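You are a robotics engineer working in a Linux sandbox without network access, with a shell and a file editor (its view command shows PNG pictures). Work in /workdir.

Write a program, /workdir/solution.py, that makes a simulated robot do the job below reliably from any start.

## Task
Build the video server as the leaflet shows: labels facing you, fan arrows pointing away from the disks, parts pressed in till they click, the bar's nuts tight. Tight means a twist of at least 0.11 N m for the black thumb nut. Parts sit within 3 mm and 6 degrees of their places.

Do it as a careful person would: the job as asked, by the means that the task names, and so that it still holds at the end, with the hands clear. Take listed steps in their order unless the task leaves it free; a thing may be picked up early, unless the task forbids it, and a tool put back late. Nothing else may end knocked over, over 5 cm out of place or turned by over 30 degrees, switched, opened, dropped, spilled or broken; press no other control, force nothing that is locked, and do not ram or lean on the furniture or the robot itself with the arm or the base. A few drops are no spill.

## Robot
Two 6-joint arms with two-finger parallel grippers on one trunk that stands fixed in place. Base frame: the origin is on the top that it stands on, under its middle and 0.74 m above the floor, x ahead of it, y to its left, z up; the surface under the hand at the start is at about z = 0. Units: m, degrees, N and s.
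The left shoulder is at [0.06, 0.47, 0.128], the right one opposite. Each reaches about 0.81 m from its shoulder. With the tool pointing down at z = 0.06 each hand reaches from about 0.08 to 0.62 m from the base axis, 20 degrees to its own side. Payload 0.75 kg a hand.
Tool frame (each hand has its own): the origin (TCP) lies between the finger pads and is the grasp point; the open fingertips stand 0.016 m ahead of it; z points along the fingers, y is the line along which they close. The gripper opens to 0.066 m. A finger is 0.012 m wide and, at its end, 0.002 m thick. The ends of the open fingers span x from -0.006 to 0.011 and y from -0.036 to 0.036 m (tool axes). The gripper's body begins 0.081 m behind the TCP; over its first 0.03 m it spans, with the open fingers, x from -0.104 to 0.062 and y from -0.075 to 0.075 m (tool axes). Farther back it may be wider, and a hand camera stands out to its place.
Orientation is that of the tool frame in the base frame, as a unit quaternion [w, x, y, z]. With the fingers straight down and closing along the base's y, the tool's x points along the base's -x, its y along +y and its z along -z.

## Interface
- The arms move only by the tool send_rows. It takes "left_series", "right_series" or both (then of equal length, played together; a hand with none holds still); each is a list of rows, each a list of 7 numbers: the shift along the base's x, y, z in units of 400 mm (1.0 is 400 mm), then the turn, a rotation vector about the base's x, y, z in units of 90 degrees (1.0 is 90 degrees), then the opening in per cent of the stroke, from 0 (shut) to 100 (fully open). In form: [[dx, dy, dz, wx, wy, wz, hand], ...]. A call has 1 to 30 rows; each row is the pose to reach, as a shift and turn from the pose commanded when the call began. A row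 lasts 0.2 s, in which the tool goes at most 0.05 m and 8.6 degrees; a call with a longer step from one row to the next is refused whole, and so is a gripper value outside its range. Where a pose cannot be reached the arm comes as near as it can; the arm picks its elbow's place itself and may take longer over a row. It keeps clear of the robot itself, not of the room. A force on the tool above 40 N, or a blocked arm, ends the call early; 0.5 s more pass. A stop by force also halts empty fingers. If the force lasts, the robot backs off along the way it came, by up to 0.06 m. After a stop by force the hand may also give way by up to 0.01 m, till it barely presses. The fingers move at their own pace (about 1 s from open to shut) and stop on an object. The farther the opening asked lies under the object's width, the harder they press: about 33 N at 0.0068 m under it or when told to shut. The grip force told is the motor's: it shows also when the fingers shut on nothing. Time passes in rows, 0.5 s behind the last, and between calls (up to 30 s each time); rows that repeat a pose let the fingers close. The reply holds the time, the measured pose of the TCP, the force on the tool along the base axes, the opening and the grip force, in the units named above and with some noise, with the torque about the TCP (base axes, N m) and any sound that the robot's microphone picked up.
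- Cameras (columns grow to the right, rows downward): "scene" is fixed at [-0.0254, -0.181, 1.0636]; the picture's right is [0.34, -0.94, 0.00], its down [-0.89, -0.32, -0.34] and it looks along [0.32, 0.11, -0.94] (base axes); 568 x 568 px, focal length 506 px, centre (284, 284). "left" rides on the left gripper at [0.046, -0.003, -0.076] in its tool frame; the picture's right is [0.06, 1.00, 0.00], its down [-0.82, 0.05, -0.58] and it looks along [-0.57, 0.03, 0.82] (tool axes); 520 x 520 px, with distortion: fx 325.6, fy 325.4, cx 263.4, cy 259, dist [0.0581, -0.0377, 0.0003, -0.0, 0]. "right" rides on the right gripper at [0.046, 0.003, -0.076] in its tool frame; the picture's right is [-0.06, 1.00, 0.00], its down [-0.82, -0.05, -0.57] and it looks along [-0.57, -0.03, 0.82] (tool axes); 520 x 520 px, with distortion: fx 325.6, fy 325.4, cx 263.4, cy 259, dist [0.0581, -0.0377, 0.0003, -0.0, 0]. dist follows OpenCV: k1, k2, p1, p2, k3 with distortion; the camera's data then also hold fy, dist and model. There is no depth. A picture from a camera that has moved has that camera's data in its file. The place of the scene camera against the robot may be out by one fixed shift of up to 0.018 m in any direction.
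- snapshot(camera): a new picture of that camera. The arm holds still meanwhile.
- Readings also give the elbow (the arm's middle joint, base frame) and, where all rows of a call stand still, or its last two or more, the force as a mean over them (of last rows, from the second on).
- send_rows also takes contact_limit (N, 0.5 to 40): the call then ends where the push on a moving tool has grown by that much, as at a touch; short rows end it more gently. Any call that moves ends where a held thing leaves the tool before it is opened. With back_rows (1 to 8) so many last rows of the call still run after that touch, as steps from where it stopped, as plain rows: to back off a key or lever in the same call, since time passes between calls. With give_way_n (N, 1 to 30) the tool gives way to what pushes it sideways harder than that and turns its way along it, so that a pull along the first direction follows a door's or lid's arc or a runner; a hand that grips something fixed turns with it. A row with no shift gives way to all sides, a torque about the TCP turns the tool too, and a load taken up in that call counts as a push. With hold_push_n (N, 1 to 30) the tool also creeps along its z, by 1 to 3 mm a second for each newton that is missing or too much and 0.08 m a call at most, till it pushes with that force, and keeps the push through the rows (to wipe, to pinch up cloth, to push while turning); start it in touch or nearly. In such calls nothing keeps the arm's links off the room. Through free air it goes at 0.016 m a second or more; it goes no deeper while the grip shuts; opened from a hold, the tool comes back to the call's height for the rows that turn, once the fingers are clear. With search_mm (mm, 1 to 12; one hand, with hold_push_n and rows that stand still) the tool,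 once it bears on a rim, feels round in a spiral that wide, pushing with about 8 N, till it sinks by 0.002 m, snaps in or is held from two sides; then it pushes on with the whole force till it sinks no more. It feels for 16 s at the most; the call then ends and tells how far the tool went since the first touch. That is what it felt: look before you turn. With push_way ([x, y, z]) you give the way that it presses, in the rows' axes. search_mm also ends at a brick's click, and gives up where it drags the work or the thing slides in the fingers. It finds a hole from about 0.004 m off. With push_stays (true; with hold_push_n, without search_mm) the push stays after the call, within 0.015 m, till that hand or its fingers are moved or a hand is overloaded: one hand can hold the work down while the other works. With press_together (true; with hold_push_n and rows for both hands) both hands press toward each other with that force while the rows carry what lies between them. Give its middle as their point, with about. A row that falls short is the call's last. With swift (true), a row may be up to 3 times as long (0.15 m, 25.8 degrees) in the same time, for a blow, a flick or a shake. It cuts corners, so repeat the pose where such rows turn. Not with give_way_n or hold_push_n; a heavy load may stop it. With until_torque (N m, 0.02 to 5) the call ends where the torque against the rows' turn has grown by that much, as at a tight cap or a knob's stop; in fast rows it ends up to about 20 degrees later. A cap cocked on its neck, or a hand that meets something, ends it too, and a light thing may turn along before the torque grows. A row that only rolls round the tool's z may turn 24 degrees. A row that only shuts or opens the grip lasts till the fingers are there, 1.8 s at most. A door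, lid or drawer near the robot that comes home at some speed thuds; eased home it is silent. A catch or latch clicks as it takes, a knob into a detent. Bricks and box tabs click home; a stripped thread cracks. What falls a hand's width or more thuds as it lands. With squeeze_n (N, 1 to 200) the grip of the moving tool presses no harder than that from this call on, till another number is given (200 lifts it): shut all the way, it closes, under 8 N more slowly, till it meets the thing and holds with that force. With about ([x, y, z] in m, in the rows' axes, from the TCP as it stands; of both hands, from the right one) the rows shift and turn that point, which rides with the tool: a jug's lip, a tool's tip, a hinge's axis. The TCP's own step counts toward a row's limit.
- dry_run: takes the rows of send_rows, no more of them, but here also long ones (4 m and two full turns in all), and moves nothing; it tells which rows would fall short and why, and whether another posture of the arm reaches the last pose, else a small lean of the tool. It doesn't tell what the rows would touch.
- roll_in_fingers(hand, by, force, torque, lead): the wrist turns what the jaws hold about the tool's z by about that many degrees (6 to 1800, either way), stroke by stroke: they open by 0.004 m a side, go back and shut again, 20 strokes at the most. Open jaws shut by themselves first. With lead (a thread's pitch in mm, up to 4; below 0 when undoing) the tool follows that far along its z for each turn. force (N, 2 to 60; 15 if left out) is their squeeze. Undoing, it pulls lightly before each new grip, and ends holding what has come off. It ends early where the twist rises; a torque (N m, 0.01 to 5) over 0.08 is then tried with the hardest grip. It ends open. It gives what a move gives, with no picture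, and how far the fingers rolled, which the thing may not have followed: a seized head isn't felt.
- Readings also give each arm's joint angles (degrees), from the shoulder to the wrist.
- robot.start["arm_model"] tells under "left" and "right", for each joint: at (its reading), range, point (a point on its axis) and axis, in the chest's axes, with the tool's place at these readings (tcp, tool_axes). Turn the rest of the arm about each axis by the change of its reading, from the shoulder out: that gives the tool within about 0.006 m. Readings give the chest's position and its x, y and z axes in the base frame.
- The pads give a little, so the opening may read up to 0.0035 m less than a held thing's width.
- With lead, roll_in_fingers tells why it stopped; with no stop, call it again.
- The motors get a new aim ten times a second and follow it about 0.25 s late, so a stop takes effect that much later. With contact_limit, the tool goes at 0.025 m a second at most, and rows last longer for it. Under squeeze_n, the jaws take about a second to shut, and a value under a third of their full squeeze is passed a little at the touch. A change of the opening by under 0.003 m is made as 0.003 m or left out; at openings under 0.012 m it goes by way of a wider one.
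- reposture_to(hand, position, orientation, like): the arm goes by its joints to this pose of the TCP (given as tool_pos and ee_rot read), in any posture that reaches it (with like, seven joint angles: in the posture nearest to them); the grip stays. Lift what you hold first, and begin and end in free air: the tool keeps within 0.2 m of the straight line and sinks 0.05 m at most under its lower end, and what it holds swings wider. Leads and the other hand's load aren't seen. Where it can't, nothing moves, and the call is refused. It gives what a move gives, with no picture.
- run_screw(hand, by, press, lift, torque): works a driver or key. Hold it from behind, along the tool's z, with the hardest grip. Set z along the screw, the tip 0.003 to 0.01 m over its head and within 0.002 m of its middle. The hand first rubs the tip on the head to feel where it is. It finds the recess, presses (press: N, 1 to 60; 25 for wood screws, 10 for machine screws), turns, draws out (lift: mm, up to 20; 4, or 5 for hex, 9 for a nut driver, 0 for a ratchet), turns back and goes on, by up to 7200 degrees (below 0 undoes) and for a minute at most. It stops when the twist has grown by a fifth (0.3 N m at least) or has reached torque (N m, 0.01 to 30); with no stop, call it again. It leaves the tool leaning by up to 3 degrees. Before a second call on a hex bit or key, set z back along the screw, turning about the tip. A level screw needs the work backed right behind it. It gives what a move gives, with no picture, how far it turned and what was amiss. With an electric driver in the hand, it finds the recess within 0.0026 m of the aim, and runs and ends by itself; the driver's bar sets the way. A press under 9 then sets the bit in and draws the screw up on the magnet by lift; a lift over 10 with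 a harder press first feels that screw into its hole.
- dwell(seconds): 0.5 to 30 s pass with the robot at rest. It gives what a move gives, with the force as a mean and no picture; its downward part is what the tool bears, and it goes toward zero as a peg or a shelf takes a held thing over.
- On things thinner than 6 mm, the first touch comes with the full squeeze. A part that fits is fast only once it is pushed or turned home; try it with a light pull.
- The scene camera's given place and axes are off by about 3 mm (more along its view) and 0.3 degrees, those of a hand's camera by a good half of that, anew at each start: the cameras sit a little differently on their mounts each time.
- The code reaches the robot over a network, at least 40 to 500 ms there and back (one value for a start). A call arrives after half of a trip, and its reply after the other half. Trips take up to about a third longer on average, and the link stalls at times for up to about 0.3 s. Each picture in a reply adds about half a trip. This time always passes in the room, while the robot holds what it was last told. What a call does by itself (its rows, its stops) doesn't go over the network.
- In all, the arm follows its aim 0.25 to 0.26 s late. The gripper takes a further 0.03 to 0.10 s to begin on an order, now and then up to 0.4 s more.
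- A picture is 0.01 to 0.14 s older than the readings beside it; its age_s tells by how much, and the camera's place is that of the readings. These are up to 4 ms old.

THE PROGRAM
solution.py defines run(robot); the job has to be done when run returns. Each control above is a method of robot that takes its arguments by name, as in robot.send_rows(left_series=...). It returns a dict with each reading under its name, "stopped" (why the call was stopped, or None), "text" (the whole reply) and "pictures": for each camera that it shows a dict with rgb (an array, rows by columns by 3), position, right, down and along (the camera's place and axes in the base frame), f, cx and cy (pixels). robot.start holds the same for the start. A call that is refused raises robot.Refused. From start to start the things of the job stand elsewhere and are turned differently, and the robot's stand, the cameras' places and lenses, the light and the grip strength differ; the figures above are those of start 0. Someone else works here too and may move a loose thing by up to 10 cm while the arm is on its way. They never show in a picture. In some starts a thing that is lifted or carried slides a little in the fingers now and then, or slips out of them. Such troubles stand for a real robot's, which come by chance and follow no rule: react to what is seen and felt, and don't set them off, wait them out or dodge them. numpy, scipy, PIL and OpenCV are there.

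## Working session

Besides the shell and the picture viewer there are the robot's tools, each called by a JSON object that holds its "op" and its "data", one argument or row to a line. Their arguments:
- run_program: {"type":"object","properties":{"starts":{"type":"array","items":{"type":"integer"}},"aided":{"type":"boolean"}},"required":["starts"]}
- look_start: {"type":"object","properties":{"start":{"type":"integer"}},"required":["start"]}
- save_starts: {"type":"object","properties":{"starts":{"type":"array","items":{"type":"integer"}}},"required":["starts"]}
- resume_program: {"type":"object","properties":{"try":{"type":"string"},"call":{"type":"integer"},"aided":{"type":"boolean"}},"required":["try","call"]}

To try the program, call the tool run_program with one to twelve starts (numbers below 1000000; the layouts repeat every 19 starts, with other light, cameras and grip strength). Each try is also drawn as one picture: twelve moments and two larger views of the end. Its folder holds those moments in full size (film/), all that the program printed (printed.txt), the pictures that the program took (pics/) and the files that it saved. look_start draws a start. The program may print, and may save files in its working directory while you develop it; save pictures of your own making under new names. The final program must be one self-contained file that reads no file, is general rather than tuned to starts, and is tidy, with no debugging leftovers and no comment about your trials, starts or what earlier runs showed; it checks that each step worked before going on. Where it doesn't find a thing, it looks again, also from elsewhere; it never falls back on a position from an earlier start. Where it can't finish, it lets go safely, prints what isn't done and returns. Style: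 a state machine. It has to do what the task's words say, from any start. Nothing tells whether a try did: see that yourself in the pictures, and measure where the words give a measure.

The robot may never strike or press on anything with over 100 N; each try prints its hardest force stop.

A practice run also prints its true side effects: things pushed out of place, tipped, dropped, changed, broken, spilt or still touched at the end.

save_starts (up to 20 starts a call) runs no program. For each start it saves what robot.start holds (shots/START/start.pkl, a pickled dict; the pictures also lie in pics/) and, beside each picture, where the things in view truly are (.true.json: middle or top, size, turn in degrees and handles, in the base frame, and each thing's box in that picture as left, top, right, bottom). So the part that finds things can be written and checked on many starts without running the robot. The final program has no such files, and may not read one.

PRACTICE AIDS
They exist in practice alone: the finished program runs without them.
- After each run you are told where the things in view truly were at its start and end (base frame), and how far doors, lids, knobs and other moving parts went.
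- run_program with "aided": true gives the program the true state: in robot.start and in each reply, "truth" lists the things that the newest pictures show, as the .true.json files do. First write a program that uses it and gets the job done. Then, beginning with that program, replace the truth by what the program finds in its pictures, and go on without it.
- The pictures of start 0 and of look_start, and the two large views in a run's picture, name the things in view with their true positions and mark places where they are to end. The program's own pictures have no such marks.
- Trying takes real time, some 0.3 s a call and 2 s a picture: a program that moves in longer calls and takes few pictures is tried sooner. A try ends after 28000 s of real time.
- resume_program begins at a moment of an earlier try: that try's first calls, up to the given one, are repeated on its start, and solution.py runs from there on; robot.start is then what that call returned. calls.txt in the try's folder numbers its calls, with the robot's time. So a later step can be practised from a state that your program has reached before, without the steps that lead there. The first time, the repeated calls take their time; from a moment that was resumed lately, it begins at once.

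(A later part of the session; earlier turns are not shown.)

```bash
cd /workdir && cat src/i_finding.py
```

```text
# ----------------------------------------------------------------------------
# Finding the parts in pictures
# ----------------------------------------------------------------------------

PITCH, CLOSE_BY = 2.0, 230.0
CELLS = np.mgrid[-340:440:PITCH, -660:520:PITCH, :1][..., 0].transpose(1, 2, 0).astype(np.float32)
TONES = np.array([[1 / 3, 1 / 3, 1 / 3], [1.4, -1.4, 0], [0.7, 0.7, -1.4]], np.float32)
Lead = collections.namedtuple("Lead", "promise kind point distance", defaults=(190,))


def tone(colours):
    """Brightness and hue of colours, on a scale where light adds."""
    return np.log(np.asarray(colours, np.float32) + 6) @ TONES.T


def blurred(values, weights, size):
    """The weighted mean round each cell, and the weight that went into it."""
    def box_blur(image):
        return cv2.blur(cv2.blur(image.astype(np.float32), (size, size)), (size, size))
    total = box_blur(weights)
    if values.ndim > weights.ndim:
        weights, total = weights[..., None], total[..., None]
    return box_blur(values * weights) / (total + 1e-3), total


def peaks_of(image, size, least):
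    return np.argwhere((image == cv2.dilate(image, np.ones((size, size)))) & (image > least))


class Ground:
    """The bare table and tray as a picture shows them, seen from above and freed from the light."""

    def __init__(self, view, world):
        self.view, eye = view, view.pose[:3, 3]
        reach, rough = np.clip(2.1 * eye[2], 330, 520), CELLS[::6, ::6]
        i, j = np.nonzero(view.inside(view.project(rough)) & (norm(rough - eye, axis=2) < reach))
        self.window = np.s_[6 * i.min(initial=60):6 * i.max(initial=61), 6 * j.min(initial=90):6 * j.max(initial=91)]
        self.points = points = CELLS[self.window].copy()
        points[..., 2] = world.floor(points)
        pixels = view.project(points)
        shown = view.inside(pixels, 3) & (norm(points - eye, axis=2) < reach)
        shown[shown] = view.sees(view.scene(), points[shown], 0.06)
        colours = tone(view.colours(pixels, 1.0))
        self.shown, self.change = np.zeros_like(shown), np.zeros_like(colours, np.float16)
        self.brightness, change = colours[..., 0].copy(), colours - self.bare()
        for level in (0, BOARD_TOP):
            mask = cv2.erode((shown & (points[..., 2] == level)).astype(np.uint8), np.ones((3, 3))) > 0
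            usual = mask & (norm(change[..., 1:], axis=2) < 0.45)
            if usual.sum() < 100:
                continue
            light = typical = np.median(change[usual], axis=0)
            for scatter in (0.3, 0.2):
                weights = mask * np.exp(-0.5 * ((change - light) ** 2).sum(2) / scatter ** 2)
                light = typical + blurred(change - typical, weights, 35)[0]
            self.shown |= mask
            self.change[mask] = (change - light)[mask]

    def bare(self):
        return np.where(self.points[..., 2:] > 0, tone(BOARD), tone(TABLE))

    def patches(self, kind):
        """The patches that have this sort's colour and about its size: how clearly, and where."""
        way = tone(kind.colour) - self.bare()
        along = (self.change * way).sum(2) / (way * way).sum(2)
        aside = norm(self.change - np.clip(along, 0, 1.6)[..., None] * way, axis=2)
        likeness = np.clip(along, 0, 1) * np.exp(-0.5 * (aside / (0.2 + 0.3 * norm(way, axis=2))) ** 2)
        size = int(np.sort(kind.size)[1] / PITCH / 3) * 2 + 1
        (inner, seen), (outer, _) = blurred(likeness, self.shown, size), blurred(likeness, self.shown, 3 * size)
        contrast = (inner - outer) * np.minimum(2 * seen, 1)
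        return [(contrast[tuple(spot)], self, likeness, spot) for spot in peaks_of(contrast, 2 * size + 1, 0.13)]

    def outline_guesses(self, kind, likeness, spot):
        """How well the sort's outline covers a patch, and the poses in which it does best."""
        point, reach = self.points[tuple(spot)], int(0.3 * kind.size.max() / PITCH) + 2
        half = int(0.8 * kind.size.max() / PITCH) + 6
        shown, coloured = (cv2.getRectSubPix(np.pad(image.astype(np.float32), 1), (2 * (half + reach) + 1,) * 2,
                                             (spot[1] + 1.0, spot[0] + 1.0))
                           for image in (self.shown, likeness * self.shown))
        guesses = []
        for attitude in kind.outlines:
            corners = apply(attitude, kind.shape.corners)
            pose = placed(attitude, point - Z * corners[:, 2].min())
            corners = self.view.on_level(self.view.project(corners + pose[:3, 3]), point[2])[:, :2] - point[:2]
            middle = (corners.min(0) + corners.max(0)) / 2
            inside = np.zeros((2 * half + 1,) * 2, np.uint8)
            eighths = np.rint(8 * ((corners - middle) / PITCH + half)).astype(np.int32)
            for solid in np.split(eighths, kind.shape.starts[1:]):
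                cv2.fillConvexPoly(inside, cv2.convexHull(solid[:, ::-1]), 1, shift=3)
            rim = cv2.dilate(inside, np.ones((7, 7))) - inside
            (filled, area), (spilt, border) = ([cv2.matchTemplate(image, mask.astype(np.float32), cv2.TM_CCORR)
                                                for image in (coloured, shown)] for mask in (inside, rim))
            score = filled / (0.75 * area + 0.25 * inside.sum() + 1) - spilt / (border + 1)
            best = np.unravel_index(score.argmax(), score.shape)
            guesses.append((score[best], shift(*(np.array(best) - reach) * PITCH - middle) @ pose))
        guesses.sort(key=lambda guess: -guess[0])
        poses = [pose for score, pose in guesses if score > guesses[0][0] - 0.3]
        sides = [int(np.abs(pose[2, :3]).argmax()) for pose in poses]
        order = np.argsort([sides[:k].count(side) for k, side in enumerate(sides)], kind="stable")
        return guesses[0][0], self.view, [poses[k] for k in order]

    def fin_guesses(self):
        """Poses of the heat sink, which has the tray's colour: a dark hole with stripes beside it."""
        ring = np.pad(np.zeros((3, 3), np.uint8), 1, constant_values=1)
        depth = (cv2.erode(self.brightness, ring) - self.brightness) * self.shown
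        yaws, across = np.arange(0, 360, 3.0), np.arange(-19.5, 20)
        fins = np.stack(np.meshgrid(across, PIN_SPAN + np.linspace(-15, 15, 5), [20.5]), -1)[:, :, 0]
        fins = np.einsum("yij,abj->yabi", spin(2, yaws), fins)
        for spot in sorted(map(tuple, peaks_of(depth, 5, 0.2)), key=lambda spot: -depth[spot])[:6]:
            hole = self.view.on_level(self.view.project(self.points[spot]), self.points[spot][2] + 7.5)
            pixels = self.view.project(hole + fins)
            slopes = np.diff(tone(self.view.colours(pixels, 0.6))[..., 0]) * self.view.inside(pixels)[..., 1:]
            stripes = np.abs(np.clip(slopes, -0.2, 0.2).mean(1) @ np.exp(2j * np.pi * across[1:] / FIN_PITCH)) / 4
            yield stripes.max(), self.view, [shift(*hole) @ rz(yaws[stripes.argmax()]) @ shift(0, PIN_SPAN, 6.5)]


class Strangers:
    """The cells at which a picture shows something of a strange hue, such as a cloth."""

    def __init__(self, ground):
        self.view, self.window, self.shown = ground.view, ground.window, ground.shown
        self.strange = ground.shown & (norm(ground.change[..., 1:], axis=2) > 0.5)


def clutter(all_strangers, parts):
    """A relief of the things that belong neither to the kit nor to its parts."""
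    votes = np.zeros(CELLS.shape[:2])
    for seen in all_strangers:
        seen.strange[seen.strange] = seen.view.sees(parts, CELLS[seen.window][seen.strange])
        votes[seen.window] += seen.shown * np.where(seen.strange, 1, -1)
    mask = cv2.morphologyEx((votes > 0).astype(np.uint8), cv2.MORPH_CLOSE, np.ones((5, 5)))
    mask = cv2.morphologyEx(mask, cv2.MORPH_OPEN, np.ones((11, 11)))
    heights = np.minimum(0.8 * PITCH * cv2.distanceTransform(mask, cv2.DIST_L2, 3), 40) + BOARD_TOP * mask
    heights, relief = np.kron(heights, np.ones((int(PITCH),) * 2)), Relief([])
    i, j = (CELLS[0, 0, :2] - Relief.LOW).astype(int)
    relief.heights[i:i + heights.shape[0], j:j + heights.shape[1]] = heights
    return relief


def best_views(views, part, count=3):
    """The views that show most of a part."""
    points = apply(part.pose, part.kind.skin[::max(1, len(part.kind.skin) // 60)])

    def worth(view):
        pixels = view.project(points)
        if not view.inside(pixels).any():
            return 0
        seen = view.sees([body for body in view.scene() if body is not part], points, 2).mean()
        return seen ** 2 * cv2.contourArea(cv2.convexHull(pixels.astype(np.float32))) ** 0.5

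    rated = sorted(((worth(view), k) for k, view in enumerate(views)), reverse=True)
    return [views[k] for value, k in rated[:count] if value > 0.45 * rated[0][0]]


def hue_agreement(part, views):
    """How well the pictures agree with the colours of the part's top, from 0 to 1."""
    points, misses = apply(part.pose, 0.9 * part.kind.skin), []
    points = points[points[:, 2] > np.interp(0.75, (0, 1), (points[:, 2].min(), points[:, 2].max()))]
    for view in views:
        pixels = view.project(points[::max(1, len(points) // 60)])
        _, hit, expected = view.cast(view.scene([part]), view.slopes(pixels))
        shown = view.inside(pixels) & (hit == 0)
        if shown.any():
            seen, hue = tone(view.colours(pixels[shown], 1.0))[:, 1:], tone(expected[shown])[:, 1:]
            strength = np.clip((seen * hue).sum(1) / ((hue * hue).sum(1) + 1e-6), 0.5, 1.3)
            misses += list(norm(seen - strength[:, None] * hue, axis=1))
    return 1 / (1 + (np.median(misses) / (0.6 + 0.15 * norm(tone(part.kind.colour)[1:]))) ** 4) if misses else 0


def rate(part, fit, views):
    """How surely a fit shows the part. Chance fits come more easily from afar."""
    far = all(norm(view.pose[:3, 3] - part.pose[:3, 3]) > CLOSE_BY for view in views)
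    return fit.share * min(fit.count / 16, 1) * hue_agreement(part, views) * (0.84 if far else 1)


def fit_part(part, views, world, *doubts):
    """Lays a resting part on its edges, trying each doubt: how far it may be off, in mm."""
    start, results = part.pose if part.carrier else world.settled(part.kind, part.pose, views[0]), []
    for doubt in doubts:
        tilt = 0.5 + (np.abs(start[2, :3]).max() < 0.999) * (1 + doubt / 3)
        swivel = min(10, deg(1.6 * doubt / part.kind.size.max()))
        priors = {None: spread(doubt, doubt, 0.2 + tilt / 2, tilt, tilt, swivel),
                  world.tray: spread(0.3, 0.4, 0.3, 0.4, 0.4, 0.3),
                  world.chassis: spread(doubt / 2, doubt / 2, 2 + doubt, 1 + doubt, 1 + doubt, doubt)}
        part.pose = start
        fit = align(views, [part], start[:3, 3], priors[part.carrier])
        results.append((rate(part, fit, views), part.pose))
    part.share, part.pose = max(results, key=lambda result: result[0])
    return part.share


def read_marks(part, view):
    """Adds what a view shows of the part's marks, and turns the part to its likeliest twin pose."""
    twins = part.kind.twins
    poses = part.pose @ twins
    for k, part.pose in enumerate(poses if len(twins) > 1 else ()):
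        edges = Edges(view, view.scene([part]), [part], part.pose[:3, 3], reach=1.5, marks_only=True)
        if edges.count:
            part.evidence[k] += edges.weight @ (edges.likeness.max(1) - 0.5)
    best = part.evidence.argmax()
    part.pose = poses[best]
    part.evidence = part.evidence[[np.abs(twins - twins[best] @ twin).sum((1, 2)).argmin() for twin in twins]]


def find_leaflet(world, views):
    """Lays the leaflet, which leans behind the kit, on its edges."""
    leaflet, results = world.leaflet, []
    points = apply(LEAFLET_PLACE, LEAFLET.points[LEAFLET.points[:, 2] < 120])
    views = sorted(views, key=lambda view: -view.inside(view.project(points)).sum())[:6]
    for y in range(-40, 41, 20):
        leaflet.pose = shift(y=y) @ LEAFLET_PLACE
        fit = align(views, [leaflet], leaflet.pose[:3, 3], spread(7, 8, 0.1, 0.1, 2, 1.2), finest=1.8)
        results.append((fit.share, leaflet.pose))
    leaflet.pose = max(results, key=lambda result: result[0])[1]


class Finder:
    """Searches pictures for the parts that are missing, and tells where to look next."""

    def __init__(self, world):
        self.world, self.views, self.strangers = world, [], []
        self.leads, self.visited, self.vacated, self.fruitless = [], [], [], 0
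        self.coverage = np.zeros(CELLS.shape[:2], np.float32)

    def missing(self):
        wanted = collections.Counter(kind for kind, _ in STEPS)
        return wanted - collections.Counter(part.kind for part in self.world.parts)

    def search(self, views):
        self.views, self.strangers, self.leads = self.views[-20:] + views, self.strangers[-60:], self.leads[-400:]
        self.fruitless += 1
        for kind in self.missing():
            self.keep(self.in_racks(kind))
        grounds = [Ground(view, self.world) for view in views]
        for ground in grounds:
            distance = norm(ground.points - ground.view.pose[:3, 3], axis=2)
            self.coverage[ground.window] += ground.shown * (250 / distance) ** 3
            self.strangers.append(Strangers(ground))
        for kind, count in sorted(self.missing().items(), key=lambda item: -item[0].size.prod()):
            if kind.ups:
                self.keep(self.on_ground(kind, grounds, count))
        self.world.clutter = clutter(self.strangers, self.world.parts)

    def keep(self, parts):
        for part in sorted(parts, key=lambda part: -part.share):
            if part.kind not in self.missing() or not self.has_room(part):
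                continue
            if part.share > part.kind.least_share:
                self.world.parts.append(part)
                self.fruitless = 0
                for view in self.views:
                    view.scenery.append(part)
            else:
                self.leads.append(Lead(part.share / part.kind.least_share, part.kind, part.pose[:3, 3]))

    def has_room(self, part):
        if part.carrier:
            return all(norm(part.pose[:3, 3] - other.pose[:3, 3]) > 20 for other in self.world.parts)
        points = apply(part.pose, 0.85 * part.kind.skin)
        heights = self.world.relief(cloths=False).height(points[:, 0], points[:, 1])
        return np.mean(heights > BOARD_TOP + 3) < 0.04

    def confirm(self, part):
        views = best_views(self.views, part, 6)
        if views and part.share > 0.5 * part.kind.least_share:
            for view in views:
                read_marks(part, view)
            fit_part(part, views[:3], self.world, 1, 2.5)
        return part

    def in_racks(self, kind):
        for rack in kind.racks:
            part = Part(kind, self.world.tray.pose @ rack, self.world.tray)
            fit_part(part, best_views(self.views, part, 2), self.world, 0)
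            yield self.confirm(part)

    def sightings(self, kind, grounds, most):
        if kind is HEAT_SINK:
            return [guess for ground in grounds for guess in ground.fin_guesses()]
        patches = sorted((patch for ground in grounds for patch in ground.patches(kind)), key=lambda patch: -patch[0])
        points, sightings = [], []
        for _, ground, likeness, spot in patches:
            point = ground.points[tuple(spot)]
            if (len(points) < most and ground.view.sees(self.world.parts, point[None])[0]
                    and sum(norm(point - other) < 0.7 * kind.size.max() for other in points) < 2):
                points.append(point)
                sightings.append(ground.outline_guesses(kind, likeness, spot))
        return sightings

    def on_ground(self, kind, grounds, count):
        """Fits the sort to the best sightings, and to the very best in many attitudes. The others are leads."""
        most, sure, parts = 4 + int(len(grounds) * count / 3), [], []
        doubts = [1.3] if kind is HEAT_SINK else [2 + kind.size.max() / 25, 12][:1 + (kind is CASE_FAN)]

        def is_new(pose):
            return all(norm(pose[:3, 3] - other.pose[:3, 3]) > 0.7 * kind.size.max() for other in sure)

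        for score, view, poses in sorted(self.sightings(kind, grounds, most + 6), key=lambda sighting: -sighting[0]):
            guesses = list(filter(self.has_room, (Part(kind, self.world.settled(kind, pose, view)) for pose in poses)))
            if not guesses or not is_new(guesses[0].pose):
                continue
            self.leads.append(Lead(1.3 * score, kind, guesses[0].pose[:3, 3]))
            if len(parts) < most and len(sure) < count and score > 0.2:
                guesses = guesses[:18 if len(parts) - len(sure) < 2 else 4]
                shown = best_views(self.views, guesses[0], 2) or [view]
                for guess in guesses:
                    if fit_part(guess, shown, self.world, *doubts) > kind.least_share + 0.1:
                        break
                parts.append(self.confirm(max(guesses, key=lambda guess: guess.share)))
                if parts[-1].share > kind.least_share + 0.03 and is_new(parts[-1].pose):
                    sure.append(parts[-1])
        return parts

    def revisit(self, view, wanted):
        """Fits a part and its neighbours to a close view. Those that are gone are forgotten."""
        for part in [part for part in self.world.parts if not part.built]:
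            points = apply(part.pose, part.kind.skin[::max(1, len(part.kind.skin) // 60)])
            shown = view.sees([body for body in view.scene() if body is not part], points, 2).mean()
            if part is wanted or (shown > 0.8 and not part.carrier
                                  and norm(part.pose[:3, 3] - wanted.pose[:3, 3]) < 110):
                if not self.refit(part, view) and (part.carrier is not self.world.chassis or part.failures > 3):
                    self.forget(part)
                    view.scenery.remove(part)

    def refit(self, part, view):
        """Whether a part is still about where it was. One that has turned up there again is doubted less."""
        before, evidence = part.pose, part.evidence.copy()
        returns = sum(norm(place - before[:3, 3]) < 12 for place in self.vacated) * (part.failures < 2)
        least = 0.8 * part.kind.least_share * 0.7 ** returns
        if fit_part(part, [view], self.world, 1, 2 + part.kind.size.max() / 25) > 0.6 * least:
            fitted = part.pose
            read_marks(part, view)
            if gap_between(fitted, part.pose)[1] > 1:
                fit_part(part, [view], self.world, 1)
        if part.share < least:
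            part.pose, part.evidence = before, evidence
        return part.share >= least

    def forget(self, part):
        """Gives up on where a part was, and on all pictures that may show it there."""
        self.world.parts.remove(part)
        self.vacated.append(part.pose[:3, 3])
        self.views, self.visited, self.fruitless = [], [], 0
        self.leads.append(Lead(2, part.kind, part.pose[:3, 3] * [1, 1, 0], 270))
        self.coverage += 1
        self.coverage[norm(CELLS - self.leads[-1].point, axis=2) < 140] = 0

    def next_place(self, arms):
        """The best lead that has not been followed up, in turns with what has been seen least. When
        that leads nowhere, everything is looked over anew."""
        if self.fruitless % 36 == 12:
            self.coverage[:] = 0
        known = [part.pose[:3, 3] for part in self.world.parts]
        leads = [lead for lead in self.leads if lead.kind in self.missing() and lead.promise > 0.45
                 and all(norm((lead.point - point)[:2]) > 20 for point in known)
                 and all(norm(np.r_[lead.point[:2], lead.distance] - place) > 25 for place in self.visited)]
        if leads and len(self.visited) % 3 < 1 + (self.fruitless < 12):
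            _, _, point, distance = max(leads, key=lambda lead: lead.promise)
        else:
            reach = np.min([norm((CELLS - apply(arm.calibration.base, arm.chain.shoulder))[..., :2], axis=2)
                            for arm in arms], 0)
            ahead = apply(inv(self.world.stand.pose), CELLS)
            free = self.world.relief().height(CELLS[..., 0], CELLS[..., 1]) <= BOARD_TOP
            free &= (reach < 640) & (ahead[..., 0] > 20) & (np.abs(ahead[..., 1]) < 540)
            unseen = np.exp(-self.coverage) * free
            point = CELLS.reshape(-1, 3)[cv2.GaussianBlur(unseen.astype(np.float32), (0, 0), 14).argmax()]
            self.coverage[norm(CELLS - point, axis=2) < 50] += 1
            distance = 190
        self.visited.append(np.r_[point[:2], distance])
        return point, distance
```

```bash
cd /workdir && cat src/h_kinds.py src/j_planning.py
```

```text
# ----------------------------------------------------------------------------
# The sorts of part: how they rest, are gripped and go in
# ----------------------------------------------------------------------------

SAME = (np.eye(4),)
HALF_TURNS = (np.eye(4), rz(180))
BRICK_TURNS = (np.eye(4), rz(180), rx(180), ry(180))
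SQUARE_TURNS = tuple(flip @ ry(angle) for flip in HALF_TURNS for angle in range(0, 360, 90))
ROUND_TURNS = tuple(rz(angle) for angle in range(0, 360, 15))
FACES = (Z, -Z, X, -X, Y, -Y)

Hold = collections.namedtuple("Hold", "axis width point outward span aside depth cost", defaults=(Z, 30, 3.0, 6.0, 0))
Hold.__doc__ = """Grips that close along an axis, from within span of the outward direction. The point
lies that far aside of the tool's axis and that deep between the fingers."""
Fitting = collections.namedtuple("Fitting", "entry end force lean")
Fitting.__doc__ = """Heights over the seat at which a part meets the rim and rests unpressed, the force
that clicks it in, and how far the hand may lean meanwhile."""


def upright(up):
    """The least turn that brings this direction of a part to the top."""
    return rx(180) if up[2] < -0.999 else turn(unit(np.cross(up, Z)) * deg(np.arccos(min(up[2], 1))))


class Kind:
    """Turns that are alike leave a part as it is; twins differ only by its marks. Ups are
    its sides that can be on top as it rests."""

    def __init__(self, name, shape, colour, holds, fitting, ups=(Z,), alike=SAME, twins=SAME, racks=(),
                 weight=0.3, least_share=0.38):
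        self.name, self.shape, self.colour, self.fitting = name, shape, colour, fitting
        self.least_share = least_share
        self.ups, self.alike, self.twins = ups, np.array(alike), np.array(twins)
        self.racks, self.weight = racks, weight
        self.skin = skin([solid for solid in shape.solids if solid not in shape.marks], 5)
        self.size = shape.high - shape.low
        self.small = self.size.max() < 30
        self.tops = np.array([same[:3, :3] @ up for same in alike for up in ups or [Z]])
        grips = []
        for hold in holds:
            for axis in (hold.axis, -hold.axis):
                frame = shift(*hold.point)
                frame[:3, :3] = np.c_[np.cross(hold.outward, axis), axis, -hold.outward]
                for angle in np.arange(-hold.span, hold.span + 1, 5 if hold.span < 50 else 7.5):
                    grip = frame @ ry(angle) @ shift(-hold.aside, 0, hold.depth - TIP[2])
                    grips.append((grip, hold.width, hold.cost))
        self.grips, self.widths, self.grip_costs = map(np.array, zip(*grips))

    def outlines(self):
        """Attitudes at rest that differ in outline."""
        kept, same = [], np.array([a @ b for a in self.alike for b in self.twins])
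        for attitude in (yaw @ upright(up) for up in self.ups for yaw in ROUND_TURNS):
            if not kept or np.abs(np.array(kept)[:, None] - attitude @ same).max((2, 3)).min() > 0.05:
                kept.append(attitude)
        return kept


def disk_kind(name):
    return Kind(name + " disk", DISKS[name], DISK_COLOURS[name], [Hold(X, 15, (0, 0, 30))], Fitting(32.3, 2.1, 32, 25),
                (), twins=HALF_TURNS, racks=[shift(*rack, 46.3) for rack in DISK_RACKS], weight=2.0)


HEAT_SINK = Kind("heat sink", SINK, (95, 92, 88), [Hold(X, 40, (0, 0, 6))], Fitting(4.4, 0, 0, 20),
                 alike=HALF_TURNS, weight=0.8, least_share=0.55)
PUSH_PIN = Kind("push pin", PIN, WHITE,
                [Hold(Y, 13, (0, 0, 5.5), Z, 180, 3.8, 2.6), Hold(Y, 13, (0, 0, 2.5), X, 10, 3.8, 2.6, cost=1),
                 Hold(Z, 21, (0, 0, 0), X, 15, 3.8, 4), Hold(Z, 12, (5.6, 0, 4.5), X, 0, 3.8, 2.6, cost=8)],
                Fitting(9, 4, 18, 55), (X, -Z), ROUND_TURNS,
                racks=[shift(*stand, STAND_TOP + 1.5) for stand in PIN_STANDS], weight=0, least_share=0.72)
MEMORY_MODULE = Kind("memory module", MEMORY, LEAF, [Hold(X, 4, (0, 0, 5))], Fitting(17.1, 5.8, 18, 20),
                     (), twins=HALF_TURNS, racks=[shift(*rack, 23) for rack in MEMORY_RACKS], weight=0.1)
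POWER_CARD = Kind("camera power card", CARD, PURPLE, [Hold(X, 1.6, (0, 0, 12))], Fitting(17.1, 6.2, 20, 20),
                  (), twins=HALF_TURNS, racks=[shift(*CARD_RACK, 34)])
POWER_MODULE = Kind("power module", POWER, ORANGE,
                    [Hold(X, 26, 10 * side * Z, side * Z, 90) for side in (1, -1)]
                    + [Hold(Z, 46, 4 * face + out * end, unit(face + end), 60, cost=cost)
                       for face in (X, -X) for end in (Y, -Y) for out, cost in ((8, 0), (33, 3))],
                    Fitting(10.1, 5.6, 18, 50), FACES, twins=BRICK_TURNS, weight=1.2, least_share=0.6)
CASE_FAN = Kind("case fan", FAN, BLACK,
                [Hold(Y, 25, 18 * side, side, 45) for side in FACES[:4]]
                + [Hold(np.cross(Y, side), 60, 4 * face + 12 * side, unit(face + side), 52.5, cost=0.5)
                   for face in (Y, -Y) for side in FACES[:4]],
                Fitting(15.1, 0.9, 22, 50), FACES, twins=SQUARE_TURNS, weight=0.5, least_share=0.55)
CLAMP_BAR = Kind("disk clamp bar", BAR, (170, 170, 160), [Hold(Y, 18, (0, 0, 4), span=20)], Fitting(14.1, 0, 0, 20),
                 alike=BRICK_TURNS, racks=[shift(*BAR_RACK, 20)])
THUMB_NUT = Kind("thumb nut", NUT, BLACK, [Hold(Y, 19.5, (0, 0, 4.5), span=45, aside=0.5)], Fitting(8.4, 4.6, 0, 1),
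                 (Z, X), [flip @ yaw for flip in (np.eye(4), rx(180)) for yaw in ROUND_TURNS],
                 weight=0, least_share=0.72)

# The leaflet's steps: each part and its seat in the chassis.
STEPS = [(HEAT_SINK, shift(CPU_X, PCB_Y, 34.7)),
         *((PUSH_PIN, shift(CPU_X, PCB_Y + side * PIN_SPAN, 29.8)) for side in (-1, 1)),
         *((MEMORY_MODULE, shift(x, PCB_Y, PCB + 15)) for x in MEMORY_XS),
         (POWER_CARD, shift(CARD_X, PCB_Y, PCB + 26)),
         (POWER_MODULE, shift(POWER_X, PCB_Y, PCB + 23)),
         *((CASE_FAN, shift(x, FAN_Y, FLOOR + 30)) for x in FAN_XS[::-1]),
         *((disk_kind(name), shift(x, DISK_Y, PCB + 38)) for name, x in zip(DISK_COLOURS, DISK_XS)),
         (CLAMP_BAR, shift(0, DISK_Y, POST_TOP + 3)),
         *((THUMB_NUT, shift(side * STUD_X, DISK_Y, 105.3)) for side in (-1, 1))]


class Part(Body):
    """A part that has been found. Its carrier is the tray if it is in a rack, and the
    chassis if it is in its seat. The evidence speaks for each of its twin poses. The mishaps
    are the arms, and the poses meant for their hands, with which it has given trouble."""

    def __init__(self, kind, pose, carrier=None):
        super().__init__(kind.shape, pose)
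        self.kind, self.carrier, self.in_hand, self.built = kind, carrier, None, False
        self.share, self.evidence, self.mishaps = 0.0, np.zeros(len(kind.twins)), []

    @property
    def failures(self):
        return len(self.mishaps)

    def likely_poses(self):
        return self.pose @ self.kind.twins[self.evidence > self.evidence.max() - 8]


# ----------------------------------------------------------------------------
# What is known to be on the table
# ----------------------------------------------------------------------------

class World:
    """The kit, its surroundings and the parts found so far, in the kit's frame."""

    def __init__(self):
        self.chassis, self.tray, self.table = (Body(shape, np.eye(4)) for shape in (CHASSIS, TRAY, TABLE_TOP))
        self.kit = [self.chassis, self.tray]
        self.leaflet, self.walls = Body(LEAFLET, LEAFLET_PLACE), Body(WALLS, WALLS_PLACE)
        self.stand = Body(STAND, shift(-310, 5, 0))
        self.unsurveyed, self.clutter = [Body(UNSURVEYED, np.eye(4))], None
        self.parts, self.reliefs = [], {}

    def fixtures(self):
        return [self.chassis, self.tray, self.table, self.leaflet, self.walls, self.stand]

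    def bodies(self):
        return self.fixtures() + self.parts

    def loose(self, kind):
        return [part for part in self.parts if part.kind is kind and not part.built]

    def move(self, carrier, pose):
        motion = pose @ inv(carrier.pose)
        for body in [carrier, *(part for part in self.parts if part.carrier is carrier)]:
            body.pose = motion @ body.pose

    def relief(self, *without, cloths=True):
        loose = [body for body in self.parts + self.unsurveyed if body not in without]
        return self.kept_relief(loose, self.kept_relief(self.fixtures(), self.clutter if cloths else None))

    def kept_relief(self, bodies, ground=None):
        key = ground, *((body.shape, body.pose.tobytes()) for body in bodies)
        self.reliefs[key] = self.reliefs.pop(key, None) or Relief(bodies, ground)
        if len(self.reliefs) > 5:
            del self.reliefs[next(iter(self.reliefs))]
        return self.reliefs[key]

    def beyond_tray(self, points):
        x, y, _ = np.moveaxis(apply(inv(self.tray.pose), points), -1, 0)
        return np.max([BOARD_X[0] - x, x - BOARD_X[1], BOARD_Y[0] - y, y - BOARD_Y[1]], 0)

    def floor(self, points):
        """The height of the table or the tray under some points."""
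        return BOARD_TOP * (self.beyond_tray(points) < 0)

    def settled(self, kind, pose, view):
        """The pose in which a part rests near this one: flat, or leaning on the tray's edge. A small
        part is put on the tray or beside it, so that it keeps its place in the view."""
        up = kind.tops[(kind.tops @ pose[2, :3]).argmax()]
        flat = placed(upright(pose[:3, :3] @ up) @ pose, pose[:3, 3] * [1, 1, 0])
        points = apply(flat, kind.skin)
        lowest = points[:, 2].min()
        if kind.small:
            eye, way = view.pose[:3, 3], pose[:3, 3] - view.pose[:3, 3]
            places = eye + np.outer(np.array([BOARD_TOP, 0]) - lowest - eye[2], way / way[2])
            misfits = np.maximum(self.beyond_tray(places) * [1, -1] + [0, 6.5], 0)
            return placed(flat, places[(misfits + 0.1 * norm(places - pose[:3, 3], axis=1)).argmin()])
        sole = points[points[:, 2] < lowest + 0.1]
        floor = self.floor(sole)
        if np.ptp(floor) == 0:
            return shift(z=floor[0] - lowest) @ flat
        slopes = np.stack(np.meshgrid(*[np.linspace(-0.36, 0.36, 37)] * 2), -1).reshape(-1, 2)
        heights = (floor - slopes @ (sole[:, :2] - flat[:2, 3]).T).max(1)
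        best = (heights + 0.1 * norm(slopes, axis=1)).argmin()
        tilt = inv(upright(unit(np.r_[-slopes[best], 1])))
        return placed(tilt @ flat, flat[:3, 3] + Z * (heights[best] - lowest / tilt[2, 2]))


# ----------------------------------------------------------------------------
# Planning grips, and resting places between them
# ----------------------------------------------------------------------------

Transfer = collections.namedtuple("Transfer", "arm grip width start target role openings cost")
WIND = 158.0


def free_spots(world, relief, arms, part):
    """A few places on the table or the tray with room for a part, handy for the arms."""
    grid = np.stack(np.meshgrid(np.arange(-240, 300, 20.0), np.arange(-480, 400, 20.0), [0.0]), -1).reshape(-1, 3)
    grid[:, 2] = world.floor(grid)
    circle = spin(2, np.arange(0, 360, 20.0))[:, :, 0]
    disc = grid[:, None] + np.vstack([circle * (part.kind.size.max() / 2 + 4) * k for k in (0.3, 0.65, 1)])
    flat = (relief.height(disc[..., 0], disc[..., 1], 3) == grid[:, 2:]) & (world.floor(disc) == grid[:, 2:])
    grid = grid[flat.all(1)]
    ring = grid[:, None] + np.vstack([circle * radius for radius in (60, 110)])
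    crowding = np.minimum(relief.height(ring[..., 0], ring[..., 1], 4), 100).mean(1)
    spots = []
    for arm in arms:
        reach = norm((grid - apply(arm.calibration.base, arm.chain.shoulder))[:, :2], axis=1)
        chosen = []
        for spot in grid[np.argsort(np.abs(reach - 380) + 3 * crowding + 0.1 * norm(grid - part.pose[:3, 3], axis=1))]:
            if len(chosen) < 4 and all(norm(spot - other) > 70 for other in chosen):
                chosen.append(spot)
        spots += chosen
    return spots


class Planner:
    """Rates every grip of each arm at each pose of a part: where it is, in its seat and at
    rest on free spots. Clearance is checked only along the best chain of transfers."""

    REGRASP, MISHAP, GOOD_ENOUGH, UNCHECKED = 6.0, 6.0, 16.0, 1.0
    LINE_OF_SIGHT = np.array([-0.57, 0, 0.82])
    FITS = ((8.0, ROOMY, 0.0), (8.0, TIGHT, 1.5), (4.5, TIGHT, 5.0), (4.5, BARE, 14.0))

    def __init__(self, world, arms, part, seat, first_stops):
        self.world, self.arms, self.part, self.kind, self.first_stops = world, arms, part, part.kind, first_stops
        self.relief = world.relief(part)
        self.grips, self.widths, self.grip_costs = self.kind.grips, self.kind.widths, self.kind.grip_costs
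        self.holder = next((arm for arm in arms if arm.load is part), None)
        if self.holder:
            self.grips = np.concatenate([self.grips, [inv(part.in_hand)]])
            self.widths, self.grip_costs = np.append(self.widths, self.holder.width + 1), np.append(self.grip_costs, 0)
        self.poses, self.roles = np.zeros((0, 4, 4)), np.zeros(0, str)
        self.costs, self.checked = np.zeros((0, len(arms), len(self.grips)), np.float32), set()
        self.add(part.pose @ self.kind.alike, "start", 70)
        self.add(seat @ self.kind.alike, "seat", self.kind.fitting.lean, seat[:3, 2])

    def add(self, poses, role, lean, up=Z):
        upward = np.einsum("nj,gjk->ngk", up @ poses[:, :3, :3], self.grips[:, :3, :3])
        tilt, slope = deg(np.arccos(np.clip(-upward[..., 2], -1, 1))), deg(np.arcsin(np.abs(upward[..., 1]).clip(0, 1)))
        n, g = np.nonzero((tilt < lean + 0.5) & (slope < 22))
        tools = poses[n] @ self.grips[g]
        awkward = (tilt[n, g] / 30) ** 2 + (slope[n, g] / 10) ** 2 + self.grip_costs[g]
        if role == "seat":
            awkward += (tilt[n, g] / 30) ** 2 + 30 * np.maximum(0.55 + upward[n, g] @ self.LINE_OF_SIGHT, 0)
        costs = np.full((len(poses), *self.costs.shape[1:]), np.inf, np.float32)
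        for k, arm in enumerate(self.arms):
            q = arm.joints(np.array([tools, shift(z=self.kind.fitting.entry + 30) @ tools]))
            slack, bend = arm.slack(q).min(0), q[0, :, 2] - Chain.CRANK
            twist = q[0, :, 5] * arm.chain.sign + WIND * (role == "seat" and self.kind is THUMB_NUT)
            strain = np.maximum(55 - bend, 0) ** 2 / 100 + np.maximum(10 - slack, 0) / 4 + np.abs(twist) / 400
            strain += np.maximum(15 - base_clearance(arm.chain, q[0], self.widths[g] + 8), 0) ** 2 / 30
            for hand in (pose for culprit, pose in self.part.mishaps if culprit is arm):
                strain += self.MISHAP * (np.abs(tools - hand) < [0.3, 0.3, 0.3, 60]).all((1, 2))
            costs[n, k, g] = np.where(slack > 1, strain + awkward + self.UNCHECKED, np.inf)
        self.poses, self.costs = np.concatenate([self.poses, poses]), np.concatenate([self.costs, costs])
        self.roles = np.append(self.roles, [role] * len(poses))

    def room(self, tools, width):
        """How wide the fingers can open at these poses of the hand, and what the lack of room costs."""
        openings, costs = np.full(len(tools), width + 4.5), np.full(len(tools), np.inf)
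        for room, ease, cost in self.FITS:
            ids = np.flatnonzero(costs == np.inf)
            for opening in (min(width + room, STROKE), width):
                ids = ids[self.relief.admits(tools[ids], opening, ease)]
            openings[ids], costs[ids] = width + room, cost
        return openings, costs

    def check(self, node, k):
        """Adds the cost of tight places to the grips at one pose."""
        self.checked.add((node, k))
        costs = self.costs[node, k]
        for width in set(self.widths[np.isfinite(costs)]):
            ids = np.flatnonzero(np.isfinite(costs) & (self.widths == width))
            costs[ids] += self.room(self.poses[node] @ self.grips[ids], width)[1] - self.UNCHECKED

    def chain(self):
        """The cheapest transfers, as (from, arm, grip, to), with their cost."""
        arrive = np.where(self.roles == "seat", 0, np.inf).astype(np.float32)
        between = (self.roles == "rack") | (self.roles == "spot")
        for _ in range(3):
            holding = (self.costs + arrive[:, None, None]).min(0)
            arrive = np.where(between, (self.costs + holding).min((1, 2)) + self.REGRASP, arrive)
        onward = np.where(np.isin(self.roles, self.first_stops), arrive, np.inf)
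        leave, transfers, total = np.where(self.roles[:, None, None] == "start", self.costs, np.inf), [], np.inf
        if self.holder:
            leave[:] = np.inf
            leave[0, self.arms.index(self.holder), -1] = 0
        while not transfers or between[transfers[-1][3]]:
            costs = leave + (self.costs + onward[:, None, None]).min(0)
            node, k, g = np.unravel_index(costs.argmin(), costs.shape)
            if costs[node, k, g] == np.inf:
                break
            total = total if transfers else costs[node, k, g]
            transfers.append((node, k, g, (self.costs[:, k, g] + onward).argmin()))
            leave[:], onward = np.inf, arrive
            leave[transfers[-1][3]] = self.costs[transfers[-1][3]]
        return transfers, total

    def solve(self):
        for _ in range(400):
            transfers, cost = self.chain()
            unchecked = {(node, k) for start, k, _, end in transfers for node in (start, end)} - self.checked
            if not unchecked:
                return transfers, cost
            for node, k in unchecked:
                self.check(node, k)
        return [], np.inf

    def rests(self):
        """Poses in which the part can be put down: in an empty rack, or on a free spot."""
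        others = [part.pose[:3, 3] for part in self.world.parts if part is not self.part]
        racks = [rack for rack in (self.world.tray.pose @ rack for rack in self.kind.racks)
                 if all(norm(rack[:3, 3] - other) > 20 for other in others)]
        self.add(np.array([rack @ same for rack in racks for same in self.kind.alike]).reshape(-1, 4, 4), "rack", 56)
        attitudes = [yaw @ upright(up) for up in self.kind.ups for yaw in ROUND_TURNS]
        heights = [-apply(attitude, self.kind.shape.corners)[:, 2].min() for attitude in attitudes]
        self.add(np.array([placed(attitude, spot + height * Z)
                           for spot in free_spots(self.world, self.relief, self.arms, self.part)
                           for attitude, height in zip(attitudes, heights)]).reshape(-1, 4, 4), "spot", 56)

    def first_transfer(self):
        transfers, cost = self.solve()
        if cost > self.GOOD_ENOUGH:
            self.rests()
            transfers, cost = self.solve()
        if not transfers:
            raise Trouble(f"no grip takes the {self.kind.name} to its seat")
        start, k, g, end = transfers[0]
        grip, width, poses = self.grips[g], self.widths[g], self.poses[[start, end]]
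        return Transfer(self.arms[k], grip, width, *poses, self.roles[end], self.room(poses @ grip, width)[0], cost)
```

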